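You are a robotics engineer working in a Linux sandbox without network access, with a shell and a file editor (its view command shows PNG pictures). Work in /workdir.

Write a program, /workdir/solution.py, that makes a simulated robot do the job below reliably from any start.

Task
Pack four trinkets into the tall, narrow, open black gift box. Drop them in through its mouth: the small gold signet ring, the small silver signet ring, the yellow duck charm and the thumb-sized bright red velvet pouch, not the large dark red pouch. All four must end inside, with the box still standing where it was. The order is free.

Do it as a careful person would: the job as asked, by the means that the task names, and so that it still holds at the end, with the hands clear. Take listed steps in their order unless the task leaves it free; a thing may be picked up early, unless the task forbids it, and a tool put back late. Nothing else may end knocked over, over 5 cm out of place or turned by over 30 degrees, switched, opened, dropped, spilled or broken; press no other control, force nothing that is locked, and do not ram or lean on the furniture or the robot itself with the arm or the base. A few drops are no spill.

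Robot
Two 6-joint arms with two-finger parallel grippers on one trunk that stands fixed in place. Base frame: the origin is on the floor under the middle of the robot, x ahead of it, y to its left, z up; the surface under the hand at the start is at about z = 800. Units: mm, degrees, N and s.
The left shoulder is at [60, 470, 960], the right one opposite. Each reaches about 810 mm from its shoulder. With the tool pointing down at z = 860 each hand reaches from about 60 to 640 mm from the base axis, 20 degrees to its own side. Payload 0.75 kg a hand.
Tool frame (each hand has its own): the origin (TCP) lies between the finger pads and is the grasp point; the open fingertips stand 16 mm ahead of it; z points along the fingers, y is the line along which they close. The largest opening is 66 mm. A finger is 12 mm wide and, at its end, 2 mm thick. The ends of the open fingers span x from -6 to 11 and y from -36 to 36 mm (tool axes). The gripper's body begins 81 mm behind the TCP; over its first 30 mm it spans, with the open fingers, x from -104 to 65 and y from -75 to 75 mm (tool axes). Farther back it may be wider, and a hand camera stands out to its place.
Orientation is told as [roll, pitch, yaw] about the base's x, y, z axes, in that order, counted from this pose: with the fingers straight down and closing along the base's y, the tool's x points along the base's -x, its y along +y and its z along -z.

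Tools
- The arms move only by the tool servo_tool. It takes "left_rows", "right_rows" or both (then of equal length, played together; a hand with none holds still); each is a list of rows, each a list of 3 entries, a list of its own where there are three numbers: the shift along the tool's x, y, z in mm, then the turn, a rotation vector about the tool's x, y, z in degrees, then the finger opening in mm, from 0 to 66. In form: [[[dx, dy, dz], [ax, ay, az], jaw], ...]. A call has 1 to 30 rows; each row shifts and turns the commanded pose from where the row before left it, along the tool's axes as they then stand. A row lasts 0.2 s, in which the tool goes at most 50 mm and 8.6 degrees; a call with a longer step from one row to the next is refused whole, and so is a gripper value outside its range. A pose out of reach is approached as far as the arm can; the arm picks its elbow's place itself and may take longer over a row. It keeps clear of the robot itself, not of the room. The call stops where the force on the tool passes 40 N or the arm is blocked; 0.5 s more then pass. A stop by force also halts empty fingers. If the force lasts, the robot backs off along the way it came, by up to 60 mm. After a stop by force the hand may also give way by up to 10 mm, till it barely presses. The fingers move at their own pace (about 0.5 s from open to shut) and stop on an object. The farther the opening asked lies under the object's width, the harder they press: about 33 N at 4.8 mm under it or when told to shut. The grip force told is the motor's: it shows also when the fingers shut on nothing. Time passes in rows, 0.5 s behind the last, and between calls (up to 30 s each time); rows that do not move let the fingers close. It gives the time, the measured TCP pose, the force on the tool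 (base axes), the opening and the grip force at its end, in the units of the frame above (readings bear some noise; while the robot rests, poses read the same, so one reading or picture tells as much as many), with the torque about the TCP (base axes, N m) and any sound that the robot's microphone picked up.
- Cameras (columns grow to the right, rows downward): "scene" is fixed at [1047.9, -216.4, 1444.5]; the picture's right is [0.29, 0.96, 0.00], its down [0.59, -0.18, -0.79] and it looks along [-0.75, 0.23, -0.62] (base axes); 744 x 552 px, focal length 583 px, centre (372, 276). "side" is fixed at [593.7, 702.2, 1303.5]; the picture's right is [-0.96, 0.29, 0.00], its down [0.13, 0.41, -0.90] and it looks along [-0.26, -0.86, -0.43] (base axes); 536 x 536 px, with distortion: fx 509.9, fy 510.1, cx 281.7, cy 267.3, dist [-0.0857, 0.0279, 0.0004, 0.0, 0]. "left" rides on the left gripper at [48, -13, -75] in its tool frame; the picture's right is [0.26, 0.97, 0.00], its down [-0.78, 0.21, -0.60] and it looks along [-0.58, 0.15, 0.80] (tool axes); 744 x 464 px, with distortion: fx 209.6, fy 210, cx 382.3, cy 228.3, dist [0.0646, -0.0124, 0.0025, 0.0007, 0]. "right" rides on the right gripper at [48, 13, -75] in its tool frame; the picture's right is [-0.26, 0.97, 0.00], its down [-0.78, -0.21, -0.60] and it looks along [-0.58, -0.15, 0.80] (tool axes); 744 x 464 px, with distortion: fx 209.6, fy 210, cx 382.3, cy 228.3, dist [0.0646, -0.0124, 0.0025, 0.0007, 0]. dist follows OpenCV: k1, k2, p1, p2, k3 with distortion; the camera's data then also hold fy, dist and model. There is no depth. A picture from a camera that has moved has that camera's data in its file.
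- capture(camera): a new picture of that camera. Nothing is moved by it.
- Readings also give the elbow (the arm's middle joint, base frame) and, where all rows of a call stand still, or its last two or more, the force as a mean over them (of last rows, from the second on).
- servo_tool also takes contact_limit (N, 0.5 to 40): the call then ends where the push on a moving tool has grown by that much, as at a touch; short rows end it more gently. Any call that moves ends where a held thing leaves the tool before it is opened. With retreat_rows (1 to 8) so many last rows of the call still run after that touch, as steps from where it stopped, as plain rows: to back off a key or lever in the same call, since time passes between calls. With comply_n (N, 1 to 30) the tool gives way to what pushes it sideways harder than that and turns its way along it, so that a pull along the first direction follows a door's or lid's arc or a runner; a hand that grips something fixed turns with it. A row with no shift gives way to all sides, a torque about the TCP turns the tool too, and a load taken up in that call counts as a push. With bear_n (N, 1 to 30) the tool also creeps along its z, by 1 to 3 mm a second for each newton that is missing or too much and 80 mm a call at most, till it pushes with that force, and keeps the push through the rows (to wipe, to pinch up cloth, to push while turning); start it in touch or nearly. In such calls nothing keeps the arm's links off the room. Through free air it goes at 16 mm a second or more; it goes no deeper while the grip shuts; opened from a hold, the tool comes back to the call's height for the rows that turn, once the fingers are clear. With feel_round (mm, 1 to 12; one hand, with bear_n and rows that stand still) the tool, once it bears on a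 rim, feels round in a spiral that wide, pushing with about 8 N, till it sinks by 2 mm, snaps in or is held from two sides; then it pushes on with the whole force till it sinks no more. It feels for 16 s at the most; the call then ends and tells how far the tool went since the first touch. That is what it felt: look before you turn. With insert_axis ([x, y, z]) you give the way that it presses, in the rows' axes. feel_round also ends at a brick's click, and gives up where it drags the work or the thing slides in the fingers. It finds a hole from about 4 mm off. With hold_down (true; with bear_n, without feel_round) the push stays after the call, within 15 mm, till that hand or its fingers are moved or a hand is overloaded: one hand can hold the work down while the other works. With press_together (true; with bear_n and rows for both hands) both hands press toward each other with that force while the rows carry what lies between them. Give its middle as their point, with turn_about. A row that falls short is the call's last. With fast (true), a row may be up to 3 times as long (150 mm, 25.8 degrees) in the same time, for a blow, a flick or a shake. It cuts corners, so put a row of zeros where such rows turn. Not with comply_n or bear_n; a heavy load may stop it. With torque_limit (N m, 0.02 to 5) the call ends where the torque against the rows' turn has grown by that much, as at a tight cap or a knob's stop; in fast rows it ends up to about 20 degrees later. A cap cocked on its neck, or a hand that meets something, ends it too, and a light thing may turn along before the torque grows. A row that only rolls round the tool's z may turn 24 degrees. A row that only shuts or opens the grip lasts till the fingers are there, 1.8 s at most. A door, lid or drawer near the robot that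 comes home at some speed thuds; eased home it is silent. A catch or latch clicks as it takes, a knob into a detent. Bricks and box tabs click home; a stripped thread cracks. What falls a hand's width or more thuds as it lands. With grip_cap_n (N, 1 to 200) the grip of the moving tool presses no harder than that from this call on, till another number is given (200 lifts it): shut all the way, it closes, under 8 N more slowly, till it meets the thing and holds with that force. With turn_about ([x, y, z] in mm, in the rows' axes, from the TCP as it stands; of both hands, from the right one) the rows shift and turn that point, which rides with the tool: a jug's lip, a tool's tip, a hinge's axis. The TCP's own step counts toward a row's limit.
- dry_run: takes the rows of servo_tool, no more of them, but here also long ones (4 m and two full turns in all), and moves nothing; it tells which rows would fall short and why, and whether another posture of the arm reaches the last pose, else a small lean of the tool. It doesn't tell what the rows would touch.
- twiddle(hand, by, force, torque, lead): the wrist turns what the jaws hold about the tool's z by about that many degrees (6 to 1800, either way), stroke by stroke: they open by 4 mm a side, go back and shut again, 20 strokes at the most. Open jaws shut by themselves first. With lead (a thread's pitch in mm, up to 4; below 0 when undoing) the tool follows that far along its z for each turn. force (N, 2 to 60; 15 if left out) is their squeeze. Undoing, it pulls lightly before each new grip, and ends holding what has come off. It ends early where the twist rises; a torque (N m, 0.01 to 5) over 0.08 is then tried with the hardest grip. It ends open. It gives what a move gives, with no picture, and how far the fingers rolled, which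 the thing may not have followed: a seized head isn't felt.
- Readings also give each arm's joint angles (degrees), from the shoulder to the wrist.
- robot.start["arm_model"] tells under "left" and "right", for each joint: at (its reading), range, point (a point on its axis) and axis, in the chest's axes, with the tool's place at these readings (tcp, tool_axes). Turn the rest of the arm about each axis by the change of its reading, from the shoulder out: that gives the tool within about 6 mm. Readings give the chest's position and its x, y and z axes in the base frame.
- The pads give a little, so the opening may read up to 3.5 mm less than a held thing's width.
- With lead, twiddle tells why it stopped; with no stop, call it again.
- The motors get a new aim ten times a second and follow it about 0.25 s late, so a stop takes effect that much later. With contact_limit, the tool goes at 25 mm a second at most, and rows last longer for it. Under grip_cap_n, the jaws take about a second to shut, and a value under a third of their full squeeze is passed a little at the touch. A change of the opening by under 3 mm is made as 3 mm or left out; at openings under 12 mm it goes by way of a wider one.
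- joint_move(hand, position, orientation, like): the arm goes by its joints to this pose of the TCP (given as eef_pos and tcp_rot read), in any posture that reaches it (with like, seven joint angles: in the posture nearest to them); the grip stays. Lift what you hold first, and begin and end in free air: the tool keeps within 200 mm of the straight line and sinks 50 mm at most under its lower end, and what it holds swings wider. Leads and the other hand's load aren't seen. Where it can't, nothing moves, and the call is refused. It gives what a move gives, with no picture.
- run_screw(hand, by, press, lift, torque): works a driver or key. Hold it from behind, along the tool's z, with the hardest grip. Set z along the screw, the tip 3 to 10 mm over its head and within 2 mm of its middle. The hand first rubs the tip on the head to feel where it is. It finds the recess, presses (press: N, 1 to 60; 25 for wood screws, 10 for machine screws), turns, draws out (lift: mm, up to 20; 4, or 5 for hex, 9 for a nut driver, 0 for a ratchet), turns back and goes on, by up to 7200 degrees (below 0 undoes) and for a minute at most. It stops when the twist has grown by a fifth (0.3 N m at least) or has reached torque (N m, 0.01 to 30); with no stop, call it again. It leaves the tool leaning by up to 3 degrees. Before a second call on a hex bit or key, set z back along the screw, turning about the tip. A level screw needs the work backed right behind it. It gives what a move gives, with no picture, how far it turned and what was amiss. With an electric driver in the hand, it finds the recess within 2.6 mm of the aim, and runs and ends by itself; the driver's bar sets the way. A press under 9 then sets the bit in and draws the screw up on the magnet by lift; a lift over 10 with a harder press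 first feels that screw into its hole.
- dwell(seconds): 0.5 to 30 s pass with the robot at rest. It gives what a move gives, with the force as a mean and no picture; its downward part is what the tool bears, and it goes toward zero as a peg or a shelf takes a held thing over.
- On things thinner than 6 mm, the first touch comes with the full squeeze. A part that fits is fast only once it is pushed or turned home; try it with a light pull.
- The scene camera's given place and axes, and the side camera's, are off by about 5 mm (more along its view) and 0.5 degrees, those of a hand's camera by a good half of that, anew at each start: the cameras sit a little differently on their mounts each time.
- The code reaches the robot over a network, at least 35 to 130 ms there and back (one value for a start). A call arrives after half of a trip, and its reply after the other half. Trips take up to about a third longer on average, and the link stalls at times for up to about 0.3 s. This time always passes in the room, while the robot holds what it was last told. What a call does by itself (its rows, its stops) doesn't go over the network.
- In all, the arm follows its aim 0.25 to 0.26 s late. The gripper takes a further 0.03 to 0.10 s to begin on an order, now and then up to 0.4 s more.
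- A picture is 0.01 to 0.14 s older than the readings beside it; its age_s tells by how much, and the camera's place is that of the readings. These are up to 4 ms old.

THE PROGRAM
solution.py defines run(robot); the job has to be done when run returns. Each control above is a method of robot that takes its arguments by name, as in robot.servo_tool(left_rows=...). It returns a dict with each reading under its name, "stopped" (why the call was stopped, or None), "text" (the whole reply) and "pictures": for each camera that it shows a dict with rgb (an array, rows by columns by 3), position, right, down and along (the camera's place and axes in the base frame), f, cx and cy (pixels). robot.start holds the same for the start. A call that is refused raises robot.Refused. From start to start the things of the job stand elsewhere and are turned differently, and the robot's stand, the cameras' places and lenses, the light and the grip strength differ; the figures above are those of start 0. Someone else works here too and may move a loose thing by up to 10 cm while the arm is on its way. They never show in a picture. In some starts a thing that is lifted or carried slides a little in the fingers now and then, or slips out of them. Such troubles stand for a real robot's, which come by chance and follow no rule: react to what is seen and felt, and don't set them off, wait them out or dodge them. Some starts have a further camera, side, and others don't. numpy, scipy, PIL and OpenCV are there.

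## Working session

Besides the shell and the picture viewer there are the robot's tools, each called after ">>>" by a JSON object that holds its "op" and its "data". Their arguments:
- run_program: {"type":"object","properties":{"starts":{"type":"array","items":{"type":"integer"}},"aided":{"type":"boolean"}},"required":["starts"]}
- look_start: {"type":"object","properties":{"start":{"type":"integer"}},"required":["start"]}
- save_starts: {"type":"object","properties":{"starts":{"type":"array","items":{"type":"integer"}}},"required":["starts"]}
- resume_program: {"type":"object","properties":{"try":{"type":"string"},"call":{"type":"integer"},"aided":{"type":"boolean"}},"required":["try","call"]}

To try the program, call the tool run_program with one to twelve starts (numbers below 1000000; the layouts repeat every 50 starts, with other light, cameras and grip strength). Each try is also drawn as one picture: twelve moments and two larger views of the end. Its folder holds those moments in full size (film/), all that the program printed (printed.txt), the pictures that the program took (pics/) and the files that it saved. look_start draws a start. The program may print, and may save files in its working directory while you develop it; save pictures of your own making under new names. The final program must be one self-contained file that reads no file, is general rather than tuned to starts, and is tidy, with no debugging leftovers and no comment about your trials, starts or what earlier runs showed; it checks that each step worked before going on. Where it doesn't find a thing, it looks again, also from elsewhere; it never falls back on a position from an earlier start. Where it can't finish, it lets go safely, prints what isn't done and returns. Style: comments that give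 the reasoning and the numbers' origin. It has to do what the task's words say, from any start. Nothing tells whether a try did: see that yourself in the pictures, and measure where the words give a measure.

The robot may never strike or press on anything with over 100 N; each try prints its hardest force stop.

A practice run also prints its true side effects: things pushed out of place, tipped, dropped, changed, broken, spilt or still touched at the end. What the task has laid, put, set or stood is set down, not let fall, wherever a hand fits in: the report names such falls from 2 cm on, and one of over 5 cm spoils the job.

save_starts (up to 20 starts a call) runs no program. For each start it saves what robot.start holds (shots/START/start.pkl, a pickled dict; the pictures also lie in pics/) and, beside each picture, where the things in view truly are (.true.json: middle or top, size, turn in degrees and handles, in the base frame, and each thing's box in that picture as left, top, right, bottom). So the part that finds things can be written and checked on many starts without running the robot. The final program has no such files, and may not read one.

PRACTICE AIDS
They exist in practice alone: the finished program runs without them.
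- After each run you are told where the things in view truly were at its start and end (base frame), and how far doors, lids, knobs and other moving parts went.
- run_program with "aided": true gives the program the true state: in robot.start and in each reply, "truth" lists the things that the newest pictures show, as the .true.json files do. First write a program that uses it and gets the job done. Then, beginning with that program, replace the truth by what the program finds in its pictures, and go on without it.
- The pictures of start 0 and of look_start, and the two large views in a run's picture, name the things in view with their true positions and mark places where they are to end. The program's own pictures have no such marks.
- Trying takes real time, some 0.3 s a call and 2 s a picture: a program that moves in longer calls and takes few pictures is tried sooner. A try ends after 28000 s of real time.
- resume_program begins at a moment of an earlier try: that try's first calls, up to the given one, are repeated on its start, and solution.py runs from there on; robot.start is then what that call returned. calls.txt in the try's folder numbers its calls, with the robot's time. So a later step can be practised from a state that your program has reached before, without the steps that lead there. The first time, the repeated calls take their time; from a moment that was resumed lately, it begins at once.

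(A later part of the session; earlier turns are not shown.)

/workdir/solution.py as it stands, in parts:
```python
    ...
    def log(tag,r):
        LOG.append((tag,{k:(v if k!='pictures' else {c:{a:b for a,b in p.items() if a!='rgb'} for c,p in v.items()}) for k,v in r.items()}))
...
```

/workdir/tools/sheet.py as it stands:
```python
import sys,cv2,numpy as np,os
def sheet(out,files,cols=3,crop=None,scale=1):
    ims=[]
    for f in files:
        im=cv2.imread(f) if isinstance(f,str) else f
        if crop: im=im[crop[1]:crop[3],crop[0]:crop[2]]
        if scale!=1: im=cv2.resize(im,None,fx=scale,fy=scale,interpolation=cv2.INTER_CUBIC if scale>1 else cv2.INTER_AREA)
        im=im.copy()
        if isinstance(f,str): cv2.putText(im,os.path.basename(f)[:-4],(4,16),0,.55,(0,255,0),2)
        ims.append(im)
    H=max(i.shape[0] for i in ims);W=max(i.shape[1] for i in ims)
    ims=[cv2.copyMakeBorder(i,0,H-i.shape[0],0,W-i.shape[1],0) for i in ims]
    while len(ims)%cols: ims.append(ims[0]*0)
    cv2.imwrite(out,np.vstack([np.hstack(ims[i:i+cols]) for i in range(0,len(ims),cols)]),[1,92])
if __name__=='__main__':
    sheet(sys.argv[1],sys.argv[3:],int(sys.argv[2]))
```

View /workdir/view/a.png

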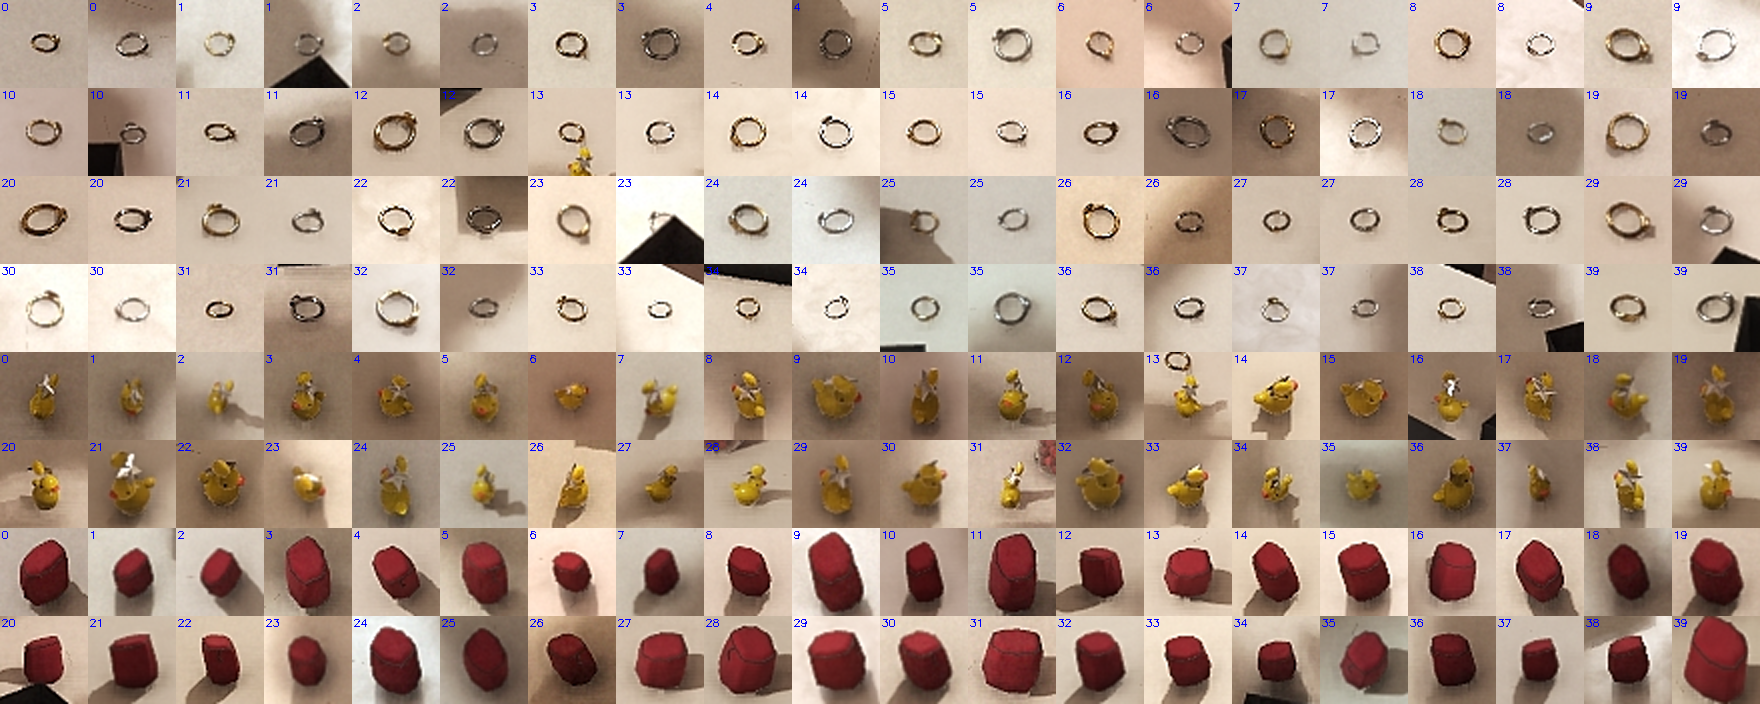

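```bash
cd /workdir; cat > tools/kin.py <<'E'
import numpy as np, cv2
from scipy.spatial.transform import Rotation as Rot
R0=np.diag([-1.,1,-1])
def rmat(rpy): return Rot.from_euler('xyz',rpy,degrees=True).as_matrix()@R0
def rod(v): return cv2.Rodrigues(np.asarray(v,float))[0]
J6=[0,1,3,4,5,6]
class Chain:
    def __init__(s,st,h):
        m=st['arm_model'][h]; c=np.array(st['chest position']); A=np.array(st['chest axes']).T
        s.at=np.array(m['at'])[J6]; s.pt=np.array(m['point'])[J6]@A.T+c; s.ax=np.array(m['axis'])[J6]@A.T
        s.ax/=np.linalg.norm(s.ax,axis=1)[:,None]
        s.p=A@np.array(m['tcp'])+c; s.R=Rot.from_matrix(A@np.array(m['tool_axes']).T).as_matrix()
    def fk(s,q,jac=False):
        R=np.eye(3);t=np.zeros(3);ax=[];pt=[]
        for a,p,d in zip(s.ax,s.pt,np.radians(q-s.at)):
            ax.append(R@a);pt.append(R@p+t)
            Q=rod(a*d); t=t+R@(p-Q@p); R=R@Q
        p=R@s.p+t
        if jac:
            ax=np.array(ax);pt=np.array(pt)
            return p,R@s.R,np.vstack([np.cross(ax,p-pt).T*np.pi/180,ax.T]),pt,ax
        return p,R@s.R
    def ik(s,p,R,q):
        q=np.array(q,float)
        for i in range(50):
            p1,R1,J,_,_=s.fk(q,True)
            e=np.r_[p-p1,Rot.from_matrix(R@R1.T).as_rotvec(degrees=True)]
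            if np.abs(e).max()<1e-3: break
            d=np.linalg.solve(J.T@J+1e-3*np.eye(6),J.T@e); q+=d*min(1,15/np.abs(d).max())
        return q
E
python3 - <<'E'
import sys,pickle; sys.path.insert(0,'tools')
from kin import *
np.set_printoptions(precision=2,suppress=True,linewidth=200)
st=pickle.load(open('shots/0/start.pkl','rb'))
L=[r for t,r in pickle.load(open('runs/003_start0/log.pkl','rb')) if t=='go']
cm=[('right',[465,-209,z]) for z in(950,950,950,900,870,850,835,950)]
prev=np.array(st['right_joint angles'])[J6]
C=Chain(st,'right')
for (h,p),r in zip(cm,L):
    q=np.array(r[h+'_joint angles'])[J6]
    pf,Rf=C.fk(q)
    qc=C.ik(np.array(p,float),rmat([0,0,0]),q)
    print(p,'fkerr',pf-r[h+'_eef_pos'],'cmd-q',qc-q,'dq',q-prev); prev=q
C=Chain(st,'left');prev=np.array(st['left_joint angles'])[J6]
for p,r in zip([[405,30,980],[405,30,920]],L[13:]):
    h='left';q=np.array(r[h+'_joint angles'])[J6]
    pf,Rf=C.fk(q)
    qc=C.ik(np.array(p,float),rmat([0,0,0]),q)
    print(p,'fkerr',pf-r[h+'_eef_pos'],'cmd-q',qc-q,'dq',q-prev); prev=q
E
```

```text
[465, -209, 950] fkerr [ 0.33 -0.51 -0.11] cmd-q [ 0.03  1.05 -1.37 -0.27  0.15 -0.13] dq [-17.   18.8   6.1   0.1 -25.3 -16.8]
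[465, -209, 950] fkerr [-0.02 -0.69 -0.33] cmd-q [ 0.03  0.95 -1.27 -0.27  0.25 -0.13] dq [ 0.   0.1 -0.1  0.  -0.1  0. ]
[465, -209, 950] fkerr [-0.22 -0.69 -0.33] cmd-q [ 0.03  0.95 -1.27 -0.27  0.25 -0.13] dq [0. 0. 0. 0. 0. 0.]
[465, -209, 900] fkerr [ 0.22 -0.35  0.32] cmd-q [ 0.03  0.68  0.3  -0.47 -0.24 -0.14] dq [ 0.   2.8  4.1  0.2 -7.7  0. ]
[465, -209, 870] fkerr [ 0.39 -0.27  0.41] cmd-q [ 0.03  0.79  0.2  -0.47 -0.25 -0.04] dq [ 0.   2.   2.6  0.  -4.6 -0.1]
[465, -209, 850] fkerr [0.16 0.02 0.01] cmd-q [ 0.03  0.72  0.51 -0.47 -0.5   0.06] dq [ 0.   1.7  1.   0.  -2.7 -0.1]
[465, -209, 835] fkerr [ 0.12 -0.16 -0.35] cmd-q [ 0.03  0.55  1.02 -0.47 -0.94  0.06] dq [ 0.   1.5  0.3  0.  -1.7  0. ]
[465, -209, 950] fkerr [ 0.05  0.04 -0.41] cmd-q [ 0.13 -1.05 -1.27 -0.47  0.55  0.07] dq [-0.1 -6.  -8.   0.  16.4  0. ]
[405, 30, 980] fkerr [ 0.78  0.08 -0.02] cmd-q [-0.11 -1.07  3.11  0.04 -1.61 -0.13] dq [ -7.6  41.6 -43.9   0.    1.2  -7.5]
[405, 30, 920] fkerr [ 0.08 -0.41 -0.13] cmd-q [-0.11 -2.89  2.45 -0.06 -1.03 -0.14] dq [  0.   -1.4  18.3   0.1 -15.    0. ]
```

```bash
cd /workdir; cat > tools/probe_head.py <<'E'
import pickle
LOG=[]
class P:
    def __init__(s,robot):
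        s.robot=robot; st=s.st=robot.start
        s.cmd={h:(np.array(st[h+'_eef_pos']),rmat(st[h+'_tcp_rot'])) for h in('left','right')}
        s.C={h:Chain(st,h) for h in s.cmd}; s.last=st
        s.T={}
        for t in st.get('truth',[]): s.T.setdefault(t['name'],[]).append(t)
        s.log('start',st)
    def log(s,tag,r,**kw):
        d={k:(v if k!='pictures' else {c:{a:b for a,b in p.items() if a!='rgb'} for c,p in v.items()}) for k,v in r.items()}; d.update(kw); d['tag']=tag
        LOG.append(d)
    def go(s,h,p,R,jaw,step=25,still=0,quiet=True,**kw):
        p0,Ra=s.cmd[h]; p=np.array(p,float)
        rv=Rot.from_matrix(Ra.T@R).as_rotvec(degrees=True)
        n=int(max(1,np.ceil(np.linalg.norm(p-p0)/step),np.ceil(np.linalg.norm(rv)/8)))
        rows=[];Rc=Ra
        for i in range(n):
            rows.append([list(map(float,Rc.T@(p-p0)/n)),list(map(float,rv/n)),jaw]); Rc=Rc@Rot.from_rotvec(rv/n,degrees=True).as_matrix()
        rows+=[[[0,0,0],[0,0,0],jaw]]*still
        while rows:
            r=s.robot.servo_tool(**{h+'_rows':rows[:30]},**kw); rows=rows[30:]
        s.cmd[h]=(p,R); s.log('go',r,hand=h,p=p,R=R); s.last=r
        ex=[l for l in r['text'].split('\n') if not l.startswith(('left_','right_','chest','clock','left joints','right joints'))]
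        if ex or not quiet: print(h,'cmd',p.round(1),'got',r[h+'_eef_pos'],r[h+'_tcp_rot'],'F',r[h+'_wrist_force'],r[h+'_opening'],r[h+'_gripper_force'],r['clock'],r['stopped'],ex)
        return r
    def cap(s,c,note=None):
        r=s.robot.capture(camera=c); s.log('cap',r,cam=c,note=note,last={k:v for k,v in s.last.items() if k.startswith(('left_','right_'))}); return r
    def save(s): pickle.dump(LOG,open('log.pkl','wb'))
SH={'left':np.array([60,470,960.]),'right':np.array([60,-470,960.])}
def radial(h,p,tilt,spin=0):
    az=np.degrees(np.arctan2(p[1]-SH[h][1],p[0]-SH[h][0]))
    return rmat([0,-tilt,az])@rod([0,0,np.radians(spin)])
def need_tilt(h,p,reach=575):
    for t in range(0,80):
        w=np.array(p,float)-200*radial(h,p,t)[:,2]
        if np.linalg.norm(w-SH[h])<reach: return t
    return None
E
cat tools/kin.py tools/probe_head.py > solution.py; cat >> solution.py <<'E'
def run(robot):
    s=P(robot)
    cam=s.st['pictures']['scene']
    c=cam['position']; a=cam['along']
    p=c+a*290
    print(c,a,p)
    # tool across the line of sight
    s.go('left',[250,330,1100],rmat([0,0,0]),66)
    s.go('right',[400,-300,1200],rmat([0,0,0]),66,quiet=False)
    z=np.array([p[0]-60,p[1]+470,0.]); z-=a*(z@a); z/=np.linalg.norm(z)
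    x=a; y=np.cross(z,x); R=np.c_[x,y,z]
    p=p+z*40
    s.go('right',p,R,66,quiet=False); s.cap('scene');s.cap('right')
    s.go('right',p,R,22,still=4,quiet=False); s.cap('scene');s.cap('right')
    s.go('right',p,R,0,still=4,quiet=False); s.cap('scene');s.cap('right')
    s.go('right',p,R@rod([0,0,np.pi/2]),0,quiet=False); s.cap('scene')
    s.go('right',p,R@rod([0,0,-np.pi/2]),0,quiet=False); s.cap('scene')
    s.save()
E
```

```text
(no output)
```

>>> {"op": "run_program", "data": {"starts": [35], "aided": true}}

```text
start 35: the program ran to its end; ended at 17 s after 15 calls; force stops 0; side effects: none; picture: runs/004_start35/film.png
truly, at the start (base frame, mm): signet ring middle [266.0, 170.0, 803.0], turned -63.0 degrees; tall gift box middle [307.0, 55.0, 838.0], turned -53.0 degrees; signet ring middle [356.0, -124.0, 803.0], turned 51.0 degrees; duck charm middle [522.0, 156.0, 817.0], turned 174.0 degrees; velvet bead pouch middle [521.0, -108.0, 818.0], turned 79.0 degrees; red jar lid middle [515.0, 340.0, 867.0], turned -90.0 degrees; red bead jar middle [515.0, 340.0, 835.0], turned -90.0 degrees; blue jar lid middle [515.0, 415.0, 867.0], turned -90.0 degrees; blue bead jar middle [515.0, 415.0, 835.0], turned -90.0 degrees; white jar lid middle [515.0, 490.0, 867.0], turned -90.0 degrees; spray bottle trigger middle [703.0, 335.0, 1025.0], turned to -0.0 degrees (shut 0.0, open 20.0); tall gift box lid middle [580.0, 50.0, 808.0], turned -90.0 degrees; white bead jar middle [515.0, 490.0, 835.0], turned -90.0 degrees; resin pendant middle [630.0, 340.0, 803.0], turned 0.0 degrees; wide shallow drawer middle [393.0, 61.0, 698.0], slid to 0.0 (shut 0.0, open 360.0); resin pendant middle [630.0, 395.0, 803.0], turned 0.0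 degrees
truly, at the end (base frame, mm): signet ring middle [266.0, 170.0, 803.0], turned -63.0 degrees; tall gift box middle [307.0, 55.0, 838.0], turned -53.0 degrees; signet ring middle [356.0, -124.0, 803.0], turned 51.0 degrees; duck charm middle [522.0, 156.0, 817.0], turned 174.0 degrees; velvet bead pouch middle [521.0, -108.0, 818.0], turned 79.0 degrees; red jar lid middle [515.0, 340.0, 867.0], turned -90.0 degrees; blue jar lid middle [515.0, 415.0, 867.0], turned -90.0 degrees; red bead jar middle [515.0, 340.0, 835.0], turned -90.0 degrees; white jar lid middle [515.0, 490.0, 867.0], turned -90.0 degrees; blue bead jar middle [515.0, 415.0, 835.0], turned -90.0 degrees; white bead jar middle [515.0, 490.0, 835.0], turned -90.0 degrees; wing earring card middle [349.0, 654.0, 801.0], turned -90.0 degrees
truly, parts that move: spray bottle trigger turns from 0 (shut) to 20 (open) degrees: -0 at the start, -0 to -0 on the way, -0 at the end; wide shallow drawer slides from 0 (shut) to 360 (open) mm: 0 at the start, 0 to 0 on the way, 0 at the end
[ 595.6 -366.5 1609.1] [-0.3345  0.4697 -0.817 ] [ 498.595 -230.287 1372.17 ]
right cmd [ 400. -300. 1200.] got [399.2, -303.1, 1200.1] [0.5, -0.1, -0.1] F [-18.1, -9.0, -20.4] 66.1 0.1 4.7 None []
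right cmd [ 532.9 -209.8 1369.9] got [534.3, -215.1, 1368.0] [83.6, -54.1, -53.9] F [7.2, 3.5, 11.8] 66.1 0.0 7.5 None []
right cmd [ 532.9 -209.8 1369.9] got [534.8, -214.7, 1368.1] [84.4, -54.0, -54.7] F [9.1, 2.0, 12.1] 22.0 0.2 9.4 None []
right cmd [ 532.9 -209.8 1369.9] got [534.9, -214.8, 1367.7] [84.3, -54.4, -54.6] F [1.0, -0.7, -1.5] 0.0 18.8 11.2 None []
right cmd [ 532.9 -209.8 1369.9] got [533.7, -213.6, 1368.5] [85.7, 35.3, -61.4] F [-3.1, -2.8, -2.8] 0.0 18.1 14.3 None []
right cmd [ 532.9 -209.8 1369.9] got [534.1, -213.7, 1369.4] [-43.2, 85.6, 168.1] F [2.2, 1.2, 3.2] 0.0 18.4 16.5 None ['right hand out of reach, approached as far as the arm can: row 8 (row 8: joint 6 at its end (1 is at the shoulder); short by 1.0 mm and 3.0 degrees)']
```

```bash
cd /workdir; P=runs/004_start35/pics; ls $P | grep png | tr '\n' ' '; python3 - <<'E'
import sys,glob; sys.path.insert(0,'tools')
import cv2,numpy as np
from sheet import sheet
fs=sorted(glob.glob('runs/004_start35/pics/0*_scene.png'))[1:]
ims=[(255*(cv2.imread(f)/255.)**0.55).astype(np.uint8) for f in fs]
sheet('view/a.jpg',[ims[1],ims[2],ims[3],ims[4]],2)
E
```

```text
000_left.png 000_right.png 000_scene.png 000_side.png 005_scene.png 006_right.png 008_scene.png 009_right.png 011_scene.png 012_right.png 014_scene.png 016_scene.png 
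```

View /workdir/view/a.jpg

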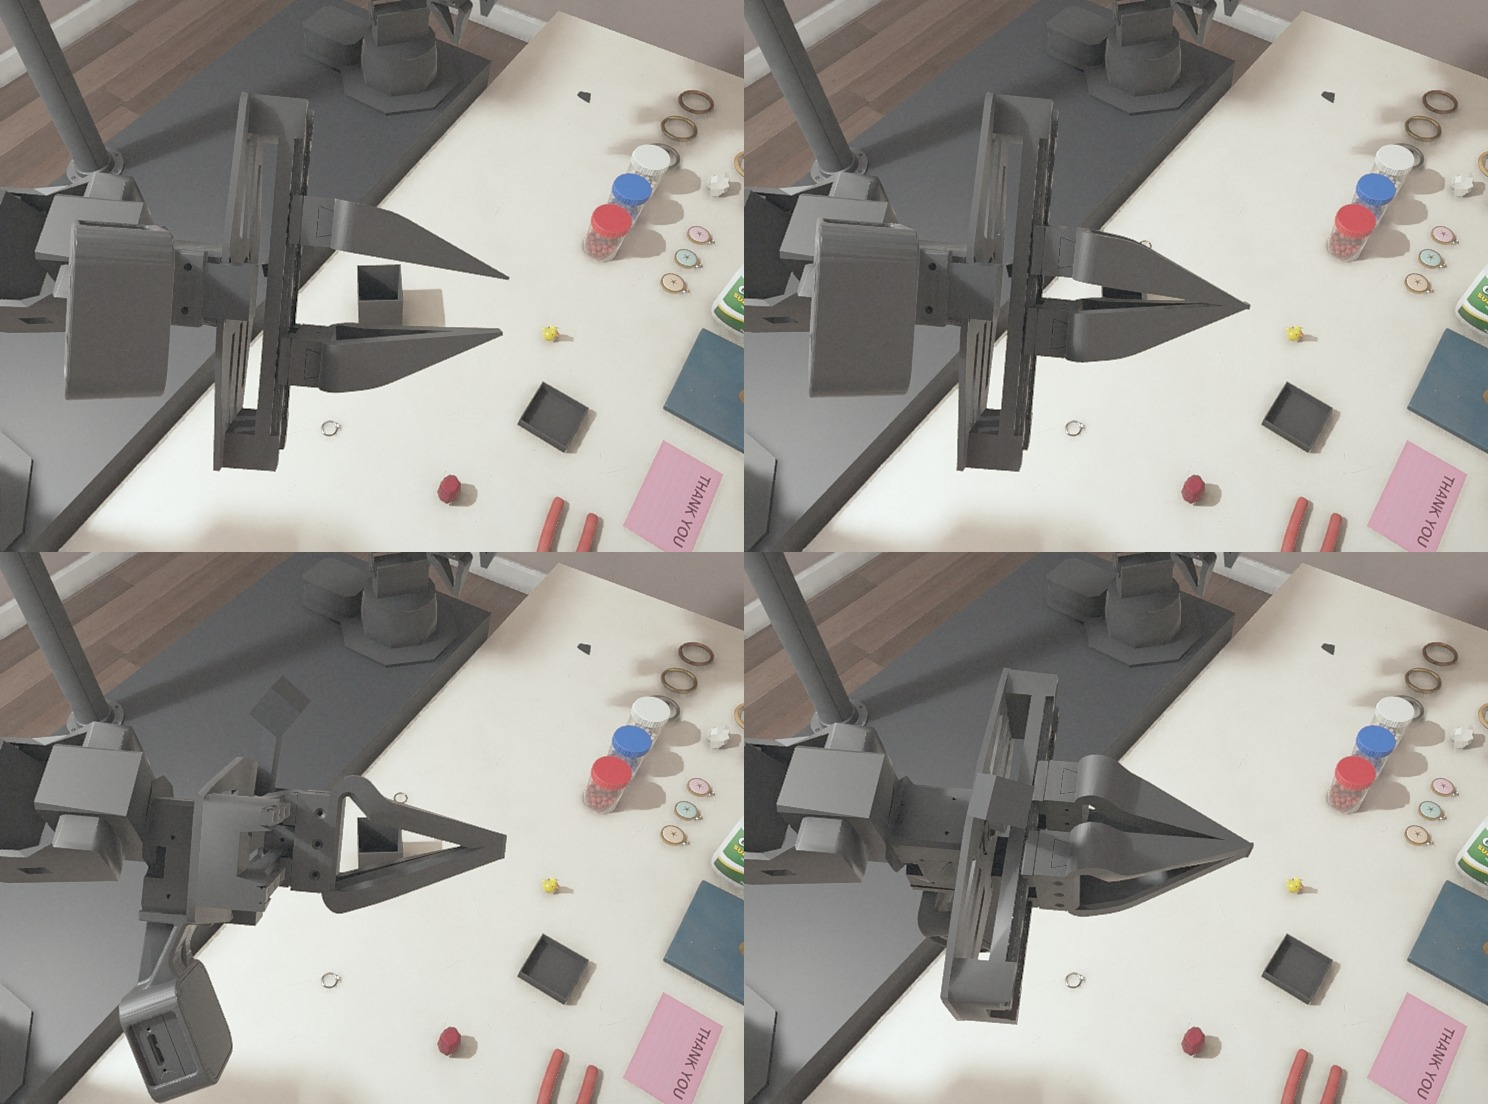

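```bash
cd /workdir; cat tools/kin.py tools/probe_head.py > solution.py; cat >> solution.py <<'E'
def run(robot):
    s=P(robot); rng=np.random.default_rng(1)
    park={'left':[220,380,1080],'right':[220,-380,1080]}
    for h in park: s.go(h,park[h],radial(h,park[h],0),66)
    s.cap('scene')
    box=np.array(s.T['tall gift box'][0]['centre'])
    th=[t for n in('signet ring','duck charm','velvet bead pouch','tall gift box') for t in s.T[n]]
    for h in park:
        sg=1 if h=='left' else -1
        for spin in (0,165):
            p=[300,sg*200,1000]
            s.go(h,p,radial(h,p,0,spin/2),66); s.go(h,p,radial(h,p,0,spin),66)
            for t in th:
                c=np.array(t['centre']); isbox=t['name']=='tall gift box'
                low=925 if isbox or np.linalg.norm(c[:2]-box[:2])<110 else 880
                tilt=need_tilt(h,[c[0],c[1],low+20],565)
                if tilt is None or tilt>42: continue
                if tilt>10 and np.linalg.norm(c[:2]-box[:2])<220 and not isbox: low=max(low,910)
                R=radial(h,c,tilt,spin); p=np.array([c[0],c[1],low])
                hi=p-R[:,2]*(975-low)/-R[2,2]
                for q in (hi,(hi+p)/2,p):
                    s.go(h,q,R,45,still=1); s.cap(h,t)
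                for d in ([0,0,8],[0,0,16],[0,0,24]):
                    s.go(h,p+d-R[:,2]*4,R,45)
                s.cap(h,t)
                s.go(h,hi,R,45)
        p=[300,sg*200,1000]
        s.go(h,p,radial(h,p,0,80),66)
        s.go(h,park[h],radial(h,park[h],0),66)
    s.save()
E
```

```text
(no output)
```

>>> {"op": "run_program", "data": {"starts": [0,9,26], "aided": true}}

```text
start 0: the program ran to its end; ended at 118 s after 125 calls; force stops 0; side effects: none; picture: runs/005_start0/film.png
truly, at the start (base frame, mm): signet ring middle [417.0, 185.0, 803.0], turned 95.0 degrees; tall gift box middle [405.0, 30.0, 838.0], turned -58.0 degrees; signet ring middle [465.0, -209.0, 803.0], turned 43.0 degrees; duck charm middle [613.0, 49.0, 817.0], turned -46.0 degrees; velvet bead pouch middle [661.0, -159.0, 818.0], turned -69.0 degrees
truly, at the end (base frame, mm): signet ring middle [417.0, 185.0, 803.0], turned 95.0 degrees; tall gift box middle [405.0, 30.0, 838.0], turned -58.0 degrees; signet ring middle [465.0, -209.0, 803.0], turned 43.0 degrees; duck charm middle [613.0, 49.0, 817.0], turned -46.0 degrees; velvet bead pouch middle [661.0, -159.0, 818.0], turned -69.0 degrees; big satin scrunchie middle [400.0, -550.0, 815.0], turned -90.0 degrees; wing earring card middle [449.0, 604.0, 801.0], turned -90.0 degrees; small satin scrunchie middle [400.0, -680.0, 814.0], turned -90.0 degrees; blue jar lid middle [615.0, 365.0, 867.0], turned -90.0 degrees; white jar lid middle [615.0, 440.0, 867.0], turned -90.0 degrees
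truly, parts that move: wide shallow drawer slides from 0 (shut) to 360 (open) mm: 0 at the start, 0 to 0 on the way, 0 at the end; tare key slides from 0 (shut) to 2 (open) mm: -0 at the start, -0 to -0 on the way, -0 at the end; counter plus key slides from 0 (shut) to 2 (open) mm: -0 at the start, -0 to -0 on the way, -0 at the end

start 9: the program ran to its end; ended at 133 s after 147 calls; force stops 0; side effects: none; picture: runs/005_start9/film.png
truly, at the start (base frame, mm): signet ring middle [427.0, 143.0, 803.0], turned 72.0 degrees; tall gift box middle [482.0, 21.0, 838.0], turned -5.0 degrees; signet ring middle [503.0, -188.0, 803.0], turned -22.0 degrees; duck charm middle [570.0, 104.0, 817.0], turned -115.0 degrees; velvet bead pouch middle [561.0, -149.0, 818.0], turned 42.0 degrees; red jar lid middle [565.0, 240.0, 867.0], turned -90.0 degrees; wide shallow drawer middle [443.0, -39.0, 698.0], slid to 0.0 (shut 0.0, open 360.0); red bead jar middle [565.0, 240.0, 835.0], turned -90.0 degrees; tall gift box lid middle [630.0, -50.0, 808.0], turned -90.0 degrees; blue jar lid middle [565.0, 315.0, 867.0], turned -90.0 degrees
truly, at the end (base frame, mm): signet ring middle [427.0, 143.0, 803.0], turned 72.0 degrees; tall gift box middle [482.0, 21.0, 838.0], turned -5.0 degrees; signet ring middle [503.0, -188.0, 803.0], turned -22.0 degrees; duck charm middle [570.0, 104.0, 817.0], turned -115.0 degrees; velvet bead pouch middle [561.0, -149.0, 818.0], turned 42.0 degrees; big satin scrunchie middle [350.0, -600.0, 815.0], turned -90.0 degrees; blue jar lid middle [565.0, 315.0, 867.0], turned -90.0 degrees; red jar lid middle [565.0, 240.0, 867.0], turned -90.0 degrees; blue bead jar middle [565.0, 315.0, 835.0], turned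 -90.0 degrees; red bead jar middle [565.0, 240.0, 835.0], turned -90.0 degrees
truly, parts that move: wide shallow drawer slides from 0 (shut) to 360 (open) mm: 0 at the start, 0 to 0 on the way, 0 at the end; spray bottle trigger turns from 0 (shut) to 20 (open) degrees: -0 at the start, -0 to -0 on the way, -0 at the end; embosser lever turns from 0 (shut) to 45 (open) degrees: -0 at the start, -0 to -0 on the way, -0 at the end; tare key slides from 0 (shut) to 2 (open) mm: -0 at the start, -0 to -0 on the way, -0 at the end; counter plus key slides from 0 (shut) to 2 (open) mm: -0 at the start, -0 to -0 on the way, -0 at the end

start 26: the program ran to its end; ended at 113 s after 125 calls; force stops 0; side effects: none; picture: runs/005_start26/film.png
truly, at the start (base frame, mm): signet ring middle [359.0, 181.0, 803.0], turned -67.0 degrees; tall gift box middle [434.0, 0.0, 838.0], turned 57.0 degrees; signet ring middle [445.0, -262.0, 803.0], turned 115.0 degrees; duck charm middle [534.0, 87.0, 817.0], turned 33.0 degrees; velvet bead pouch middle [641.0, -83.0, 818.0], turned -64.0 degrees; red jar lid middle [565.0, 290.0, 867.0], turned -90.0 degrees; wide shallow drawer middle [443.0, 11.0, 698.0], slid to 0.0 (shut 0.0, open 360.0); big satin scrunchie middle [350.0, -550.0, 815.0], turned -90.0 degrees; red bead jar middle [565.0, 290.0, 835.0], turned -90.0 degrees; index card middle [565.0, -470.0, 801.0], turned -90.0 degrees; pliers middle [708.0, -172.0, 808.0], turned -82.0 degrees; tall gift box lid middle [630.0, 0.0, 808.0], turned -90.0 degrees; blue jar lid middle [565.0, 365.0, 867.0], turned -90.0 degrees
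truly, at the end (base frame, mm): signet ring middle [359.0, 181.0, 803.0], turned -67.0 degrees; tall gift box middle [434.0, 0.0, 838.0], turned 57.0 degrees; signet ring middle [445.0, -262.0, 803.0], turned 115.0 degrees; duck charm middle [534.0, 87.0, 817.0], turned 33.0 degrees; velvet bead pouch middle [641.0, -83.0, 818.0], turned -64.0 degrees; big satin scrunchie middle [350.0, -550.0, 815.0], turned -90.0 degrees; wing earring card middle [399.0, 604.0, 801.0], turned -90.0 degrees; blue jar lid middle [565.0, 365.0, 867.0], turned -90.0 degrees; white jar lid middle [565.0, 440.0, 867.0], turned -90.0 degrees; red jar lid middle [565.0, 290.0, 867.0], turned -90.0 degrees; small satin scrunchie middle [350.0, -680.0, 814.0], turned -90.0 degrees; blue bead jar middle [565.0, 365.0, 835.0], turned -90.0 degrees; white bead jar middle [565.0, 440.0, 835.0], turned -90.0 degrees; red bead jar middle [565.0, 290.0, 835.0], turned -90.0 degrees; index card middle [565.0, -470.0, 801.0], turned -90.0 degrees
truly, parts that move: wide shallow drawer slides from 0 (shut) to 360 (open) mm: 0 at the start, 0 to 0 on the way, 0 at the end; embosser lever turns from 0 (shut) to 45 (open) degrees: -0 at the start, -0 to -0 on the way, -0 at the end; spray bottle trigger turns from 0 (shut) to 20 (open) degrees: -0 at the start, -0 to -0 on the way, -0 at the end; tare key slides from 0 (shut) to 2 (open) mm: -0 at the start, -0 to -0 on the way, -0 at the end; counter plus key slides from 0 (shut) to 2 (open) mm: -0 at the start, -0 to -0 on the way, -0 at the end; counter zero key slides from 0 (shut) to 2 (open) mm: -0 at the start, -0 to -0 on the way, -0 at the end
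```

```bash
cd /workdir; cat > tools/data.py <<'E'
import sys,pickle,glob,json,os; sys.path.insert(0,'/workdir/tools')
from kin import *
np.set_printoptions(precision=2,suppress=True,linewidth=200)
def load(run):
    L=pickle.load(open(run+'/log.pkl','rb'))
    fs=sorted(f for f in glob.glob(run+'/pics/*.png') if not os.path.basename(f).startswith('000'))
    caps=[r for r in L if r['tag']=='cap']
    assert len(fs)==len(caps),(len(fs),len(caps))
    for r,f in zip(caps,fs):
        r['file']=f; r['pic']=r['pictures'][r['cam']]
    return L,caps
def proj(pic,P):
    R=np.array([pic['right'],pic['down'],pic['along']]); X=(np.atleast_2d(P)-pic['position'])@R.T
    K=np.array([[pic['f'],0,pic['cx']],[0,pic.get('fy',pic['f']),pic['cy']],[0,0,1]])
    return cv2.projectPoints(X,np.zeros(3),np.zeros(3),K,np.array(pic.get('dist',np.zeros(5)),float))[0][:,0]
E
python3 - <<'E'
import sys; sys.path.insert(0,'/workdir/tools')
from data import *
from sheet import sheet
L,caps=load('runs/005_start9')
st=L[0]
for h in('left',):
    C=Chain(st,h); prev=np.array(st[h+'_joint angles'])[J6]
    for r in [r for r in L if r['tag']=='go' and r['hand']==h][:32]:
        q=np.array(r[h+'_joint angles'])[J6]; qc=C.ik(r['p'],r['R'],q)
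        J=C.fk(q,True)[2]; tau=-(J[:3].T@r[h+'_wrist_force']*180/np.pi/1000+J[3:].T@r[h+'_ft_torque'])
        print('err',np.array(r[h+'_eef_pos'])-r['p'],'c-q',qc-q,'dq',(q-prev).round(1),'tau',tau[[1,2,4]],'q',q[[1,2]]); prev=q
print([(i,c['cam'],c['note'] and c['note']['name'][:4]) for i,c in enumerate(caps)][::4])
E
```

```text
err [ 2.3 -1.2  2.2] c-q [ 0.74 -0.24  0.55 -0.59  0.13  0.54] dq [-31.6 -48.8  54.1   0.5  -6.4 -60.7] tau [0.16 3.64 2.44] q [-32.9 115.7]
err [-2.4  3.   3.5] c-q [ 0.25  0.96 -0.39 -0.29 -0.43 -0.16] dq [ 19.5  33.4 -15.5  -0.3 -17.6   0.7] tau [-0.92 -4.79 -2.9 ] q [  0.5 100.2]
err [-2.   2.   3.3] c-q [ 0.15  0.76 -0.19 -0.29 -0.43 -0.06] dq [ 0.1  0.2 -0.2  0.   0.  -0.1] tau [-1.04 -4.76 -2.72] q [  0.7 100. ]
err [-2.5 -1.   1.5] c-q [-0.22  0.59 -0.72 -0.29  0.37 -0.06] dq [ -6.3  26.5 -32.7   0.    6.1   0. ] tau [-1.93 -5.79 -3.79] q [27.2 67.3]
err [-1.2 -2.4  6.7] c-q [-0.22  0.72  0.12 -0.29 -0.   -0.05] dq [ 0.   1.4  5.8  0.  -7.8  0. ] tau [3.21 2.77 0.44] q [28.6 73.1]
err [-1.2 -2.3  7.9] c-q [-0.22  0.89  0.04 -0.29 -0.09 -0.05] dq [ 0.   2.6  4.8  0.  -7.4  0. ] tau [2.95 2.71 0.54] q [31.2 77.9]
err [-4.1  0.4 -3.8] c-q [-0.22  0.09 -0.99 -0.29  0.44 -0.05] dq [0.  0.  0.  0.  1.3 0. ] tau [-2.75 -4.87 -2.31] q [31.2 77.9]
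err [-2.9 -0.7 -5.2] c-q [-0.22 -0.41 -0.34 -0.29  0.19 -0.15] dq [ 0.   0.  -1.4  0.   1.5  0.1] tau [-2.91 -4.79 -2.18] q [31.2 76.5]
err [-3.4  0.2 -9.4] c-q [-0.12 -0.88 -0.43 -0.29  0.15 -0.05] dq [-0.1  0.  -0.7  0.   1.3 -0.1] tau [-3.23 -3.89 -1.32] q [31.2 75.8]
err [ -2.2  -0.5 -18.8] c-q [-0.12 -1.71 -0.82 -0.29  0.47 -0.06] dq [ 0.  -1.7 -8.4  0.  11.   0. ] tau [-3.76 -2.39  0.13] q [29.5 67.4]
err [-1.58  1.01 -0.1 ] c-q [ 0.05  0.33 -0.53 -0.39  0.04  0.15] dq [ -6.2   5.6 -10.2   0.1 -20.3  -0.2] tau [-0.18 -2.65 -2.51] q [35.1 57.2]
err [-1.19  2.16  0.2 ] c-q [ 0.25  0.43 -0.64 -0.49  0.05  0.15] dq [-0.2  4.1 -1.1  0.1 -3.   0. ] tau [-2.58 -6.59 -5.06] q [39.2 56.1]
err [-0.1  1.5  1.4] c-q [ 0.25  0.07  0.17 -0.49 -0.5   0.15] dq [ 0.   5.1 -3.2  0.  -1.8  0. ] tau [-2.68 -6.69 -5.22] q [44.3 52.9]
err [-0.03  1.59 -9.48] c-q [ 0.25 -0.75 -0.26 -0.49  0.15  0.15] dq [ 0.   0.  -0.3  0.   0.9  0. ] tau [-4.48 -5.82 -3.3 ] q [44.3 52.6]
err [ 0.87  1.19 -9.58] c-q [ 0.25 -0.96  0.19 -0.49  0.01  0.05] dq [ 0.   0.  -1.6  0.   1.5  0.1] tau [-4.64 -6.02 -3.49] q [44.3 51. ]
err [ -0.03   1.79 -14.68] c-q [ 0.25 -1.12 -0.45 -0.49  0.21  0.05] dq [ 0.   0.  -0.6  0.   1.2  0. ] tau [-4.01 -4.9  -2.73] q [44.3 50.4]
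err [  2.42   0.01 -18.5 ] c-q [ 0.25 -1.77 -0.13 -0.49  0.64  0.05] dq [ 0.  -7.1  6.4  0.   0.6  0. ] tau [1.27 6.47 5.51] q [37.2 56.8]
err [  0.04  -1.37 -19.2 ] c-q [-0.04 -1.91 -0.02 -0.29  0.16 -0.15] dq [11.4 -1.2  2.2 -0.2 -0.5  0.2] tau [-0.    4.88  4.1 ] q [36. 59.]
err [-1.93  0.27  5.6 ] c-q [-0.04  0.97 -0.77 -0.19  0.34 -0.25] dq [ 0.   0.3  0.  -0.1 -2.6  0.1] tau [ 1.14 -0.74 -1.34] q [36.3 59. ]
err [-2.   0.7  0.7] c-q [-0.04  0.54 -0.87 -0.19  0.37 -0.25] dq [ 0.   3.9 -1.3  0.  -2.1  0. ] tau [-1.37 -4.91 -3.93] q [40.2 57.7]
err [-1.93  0.86 -8.98] c-q [-0.04 -0.24 -1.12 -0.19  0.8  -0.25] dq [ 0.   0.  -0.6  0.   1.2  0. ] tau [-3.35 -5.24 -3.07] q [40.2 57.1]
err [ -2.53   1.56 -12.88] c-q [-0.04 -0.44 -1.4  -0.19  0.77 -0.25] dq [ 0.   0.  -0.9  0.   1.4  0. ] tau [-3.72 -4.95 -2.69] q [40.2 56.2]
err [ -2.43   1.46 -14.78] c-q [-0.04 -0.58 -1.46 -0.19  0.89 -0.25] dq [ 0.   0.  -1.2  0.   1.3  0. ] tau [-4.31 -4.73 -2.27] q [40.2 55. ]
err [  1.04  -2.37 -18.1 ] c-q [-0.04 -1.81  0.08 -0.19  0.56 -0.25] dq [ 0.  -4.3  3.9  0.   0.4  0. ] tau [0.78 6.26 5.4 ] q [35.9 58.9]
err [ 3.8 -2.  -4. ] c-q [ 0.48 -1.15  0.62 -0.34  0.23 -0.12] dq [  1.1 -33.3  40.3   0.1  15.1 -82.6] tau [0.56 5.08 3.53] q [ 2.6 99.2]
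err [ 1.8 -0.9 -4.8] c-q [ 0.27 -0.88  0.17 -0.21  0.07 -0.33] dq [  0.2  -0.3   0.5  -0.1   0.1 -82.3] tau [-0.28  3.49  2.45] q [ 2.3 99.7]
err [-1.8  0.6  2.5] c-q [ 0.    0.74 -0.83 -0.21  0.44  0.27] dq [ -6.4  24.7 -32.2   0.    6.5  -0.6] tau [-1.98 -6.11 -3.93] q [27.  67.5]
err [ 0.4 -2.   8.3] c-q [-0.1   0.68  0.4  -0.21 -0.22 -0.03] dq [ 0.1  1.6  5.4  0.  -7.5  0.3] tau [2.89 2.49 0.39] q [28.6 72.9]
err [-0.5 -1.6  6.3] c-q [-0.1   0.95 -0.28 -0.21  0.28 -0.03] dq [ 0.   2.5  5.4  0.  -8.   0. ] tau [2.6  2.36 0.41] q [31.1 78.3]
err [-3.4  1.2 -5.3] c-q [-0.1   0.14 -1.31 -0.21  0.92 -0.03] dq [0.  0.  0.  0.  1.2 0. ] tau [-2.26 -4.61 -2.31] q [31.1 78.3]
err [-2.7  1.4 -8. ] c-q [ 0.   -0.46 -0.96 -0.31  0.66  0.17] dq [-0.1  0.1 -1.1  0.1  1.5 -0.2] tau [-2.76 -4.51 -2.03] q [31.2 77.2]
err [ -2.9   1.7 -12.5] c-q [ 0.   -0.82 -1.05 -0.31  0.83  0.17] dq [ 0.  -0.1 -0.7  0.   1.1  0. ] tau [-3.61 -3.86 -1.14] q [31.1 76.5]
[(0, 'scene', None), (4, 'left', 'sign'), (8, 'left', 'duck'), (12, 'left', 'tall'), (16, 'left', 'sign'), (20, 'left', 'duck'), (24, 'left', 'tall'), (28, 'right', 'sign'), (32, 'right', 'velv'), (36, 'right', 'tall'), (40, 'right', 'sign'), (44, 'right', 'velv'), (48, 'right', 'tall')]
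```

```bash
cd /workdir; python3 - <<'E'
import sys; sys.path.insert(0,'/workdir/tools')
from data import *
from sheet import sheet
L,caps=load('runs/005_start9')
ims=[]
for i in (3,7,11,19,23,31,35,43,47):
    c=caps[i]; im=cv2.imread(c['file'])
    for t in L[0]['truth']:
        if t['name'] in('signet ring','duck charm','velvet bead pouch','tall gift box'):
            u=proj(c['pic'],np.array(t['centre']))[0]
            if np.abs(u).max()<2000: cv2.drawMarker(im,tuple(int(x) for x in u),(0,255,0),0,10,1)
    cv2.putText(im,str(i),(120,20),0,.6,(0,200,0),2)
    ims.append(im[:400,100:660])
sheet('view/a.jpg',ims,3)
E
```

```text
(no output)
```

View /workdir/view/a.jpg

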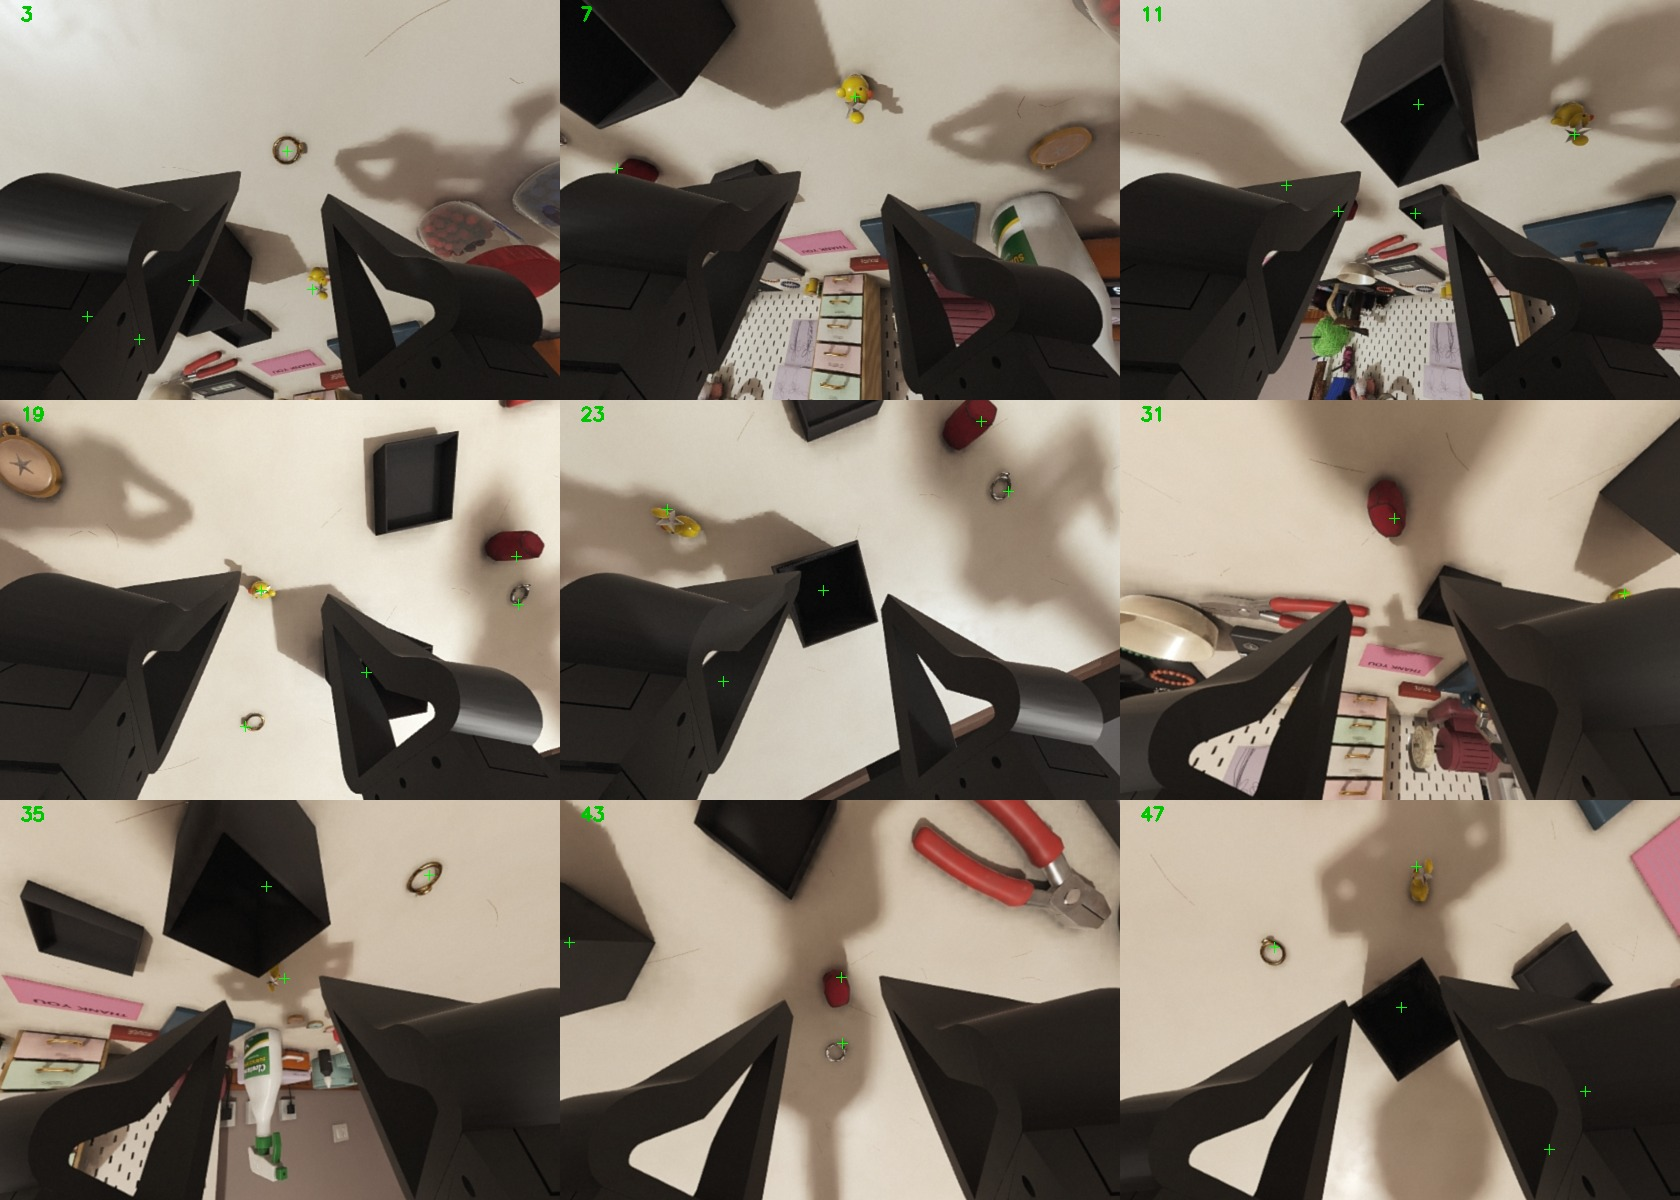

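```bash
cd /workdir; python3 - <<'E'
import sys; sys.path.insert(0,'/workdir/tools')
from data import *
S={k:[] for k in('table','shadow','box','duck','pouch')}
for s in range(40):
    st=pickle.load(open(f'shots/{s}/start.pkl','rb'))
    for cam in('scene','side','left','right'):
        pic=st['pictures'][cam]; im=cv2.GaussianBlur(pic['rgb'].astype(np.float32),(0,0),.8)+1
        T=json.load(open(f'shots/{s}/pics/000_{cam}.true.json'))['things']
        T={t['name']:t for t in T}
        if 'tall gift box' not in T: continue
        bx=T['tall gift box']['centre']
        g=np.mgrid[bx[0]-40:bx[0]+100:4,-230:200:4].reshape(2,-1).T
        u=proj(pic,np.c_[g,np.full(len(g),800.)]).round().astype(int)
        ok=(u[:,0]>=0)&(u[:,1]>=0)&(u[:,0]<im.shape[1])&(u[:,1]<im.shape[0]); c=im[u[ok,1],u[ok,0]]
        l=c.mean(1); lit=np.percentile(l,85); ref=np.median(c[l>.6*lit],0)
        def f(c): 
            return np.c_[c.mean(1)/lit,np.log(c[:,0]/c[:,1]*ref[1]/ref[0]),np.log(c[:,1]/c[:,2]*ref[2]/ref[1])]
        F=f(c)
        S['table'].append(np.r_[lit,np.log(ref[0]/ref[1]),np.log(ref[1]/ref[2]),np.percentile(F[F[:,0]>.4][:,1],[2,98]),np.percentile(F[F[:,0]>.4][:,2],[2,98])])
        if cam in('left','right'): continue
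        b=T['tall gift box']['box']; w=b[2]-b[0];h=b[3]-b[1]
        c=im[b[1]+h//4:b[3]-h//4,b[0]+w//4:b[2]-w//4].reshape(-1,3); F=f(c); S['box'].append(np.percentile(F[:,0],[50,90]))
        for n,k in(('duck charm','duck'),('velvet bead pouch','pouch')):
            if n not in T: continue
            b=T[n]['box']; c=im[b[1]:b[3],b[0]:b[2]].reshape(-1,3); F=f(c)
            j=2 if k=='duck' else 1
            o=np.argsort(-F[:,j]); S[k].append(np.r_[np.median(F[o[:len(o)//4]],0),np.median(F[o[-len(o)//3:]],0)])
for k,v in S.items():
    if v: print(k); print(np.percentile(v,[0,5,50,95,100],axis=0))
E
```

```text
table
[[123.26  -0.01   0.01  -0.24   0.02  -0.54   0.02]
 [170.42   0.04   0.07  -0.1    0.05  -0.08   0.05]
 [200.92   0.09   0.11  -0.02   0.12  -0.02   0.1 ]
 [231.36   0.16   0.17  -0.01   0.15  -0.01   0.14]
 [250.56   0.22   0.22  -0.     1.25  -0.01   0.24]]
box
[[0.05 0.11]
 [0.06 0.12]
 [0.13 0.15]
 [0.2  0.24]
 [0.24 0.27]]
duck
[[ 0.27  0.07  0.36  0.38 -0.06 -0.08]
 [ 0.3   0.13  0.87  0.41 -0.01  0.  ]
 [ 0.38  0.24  1.13  0.65  0.08  0.08]
 [ 0.57  0.29  1.32  0.94  0.15  0.17]
 [ 0.65  0.32  1.38  0.97  1.24  0.24]]
pouch
[[ 0.14  1.05 -0.3   0.3  -0.01 -0.1 ]
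 [ 0.16  1.06 -0.27  0.43  0.03 -0.06]
 [ 0.24  1.16 -0.19  0.63  0.15 -0.  ]
 [ 0.38  1.25 -0.11  0.84  0.27  0.06]
 [ 0.41  1.31 -0.07  0.96  0.36  0.09]]
```

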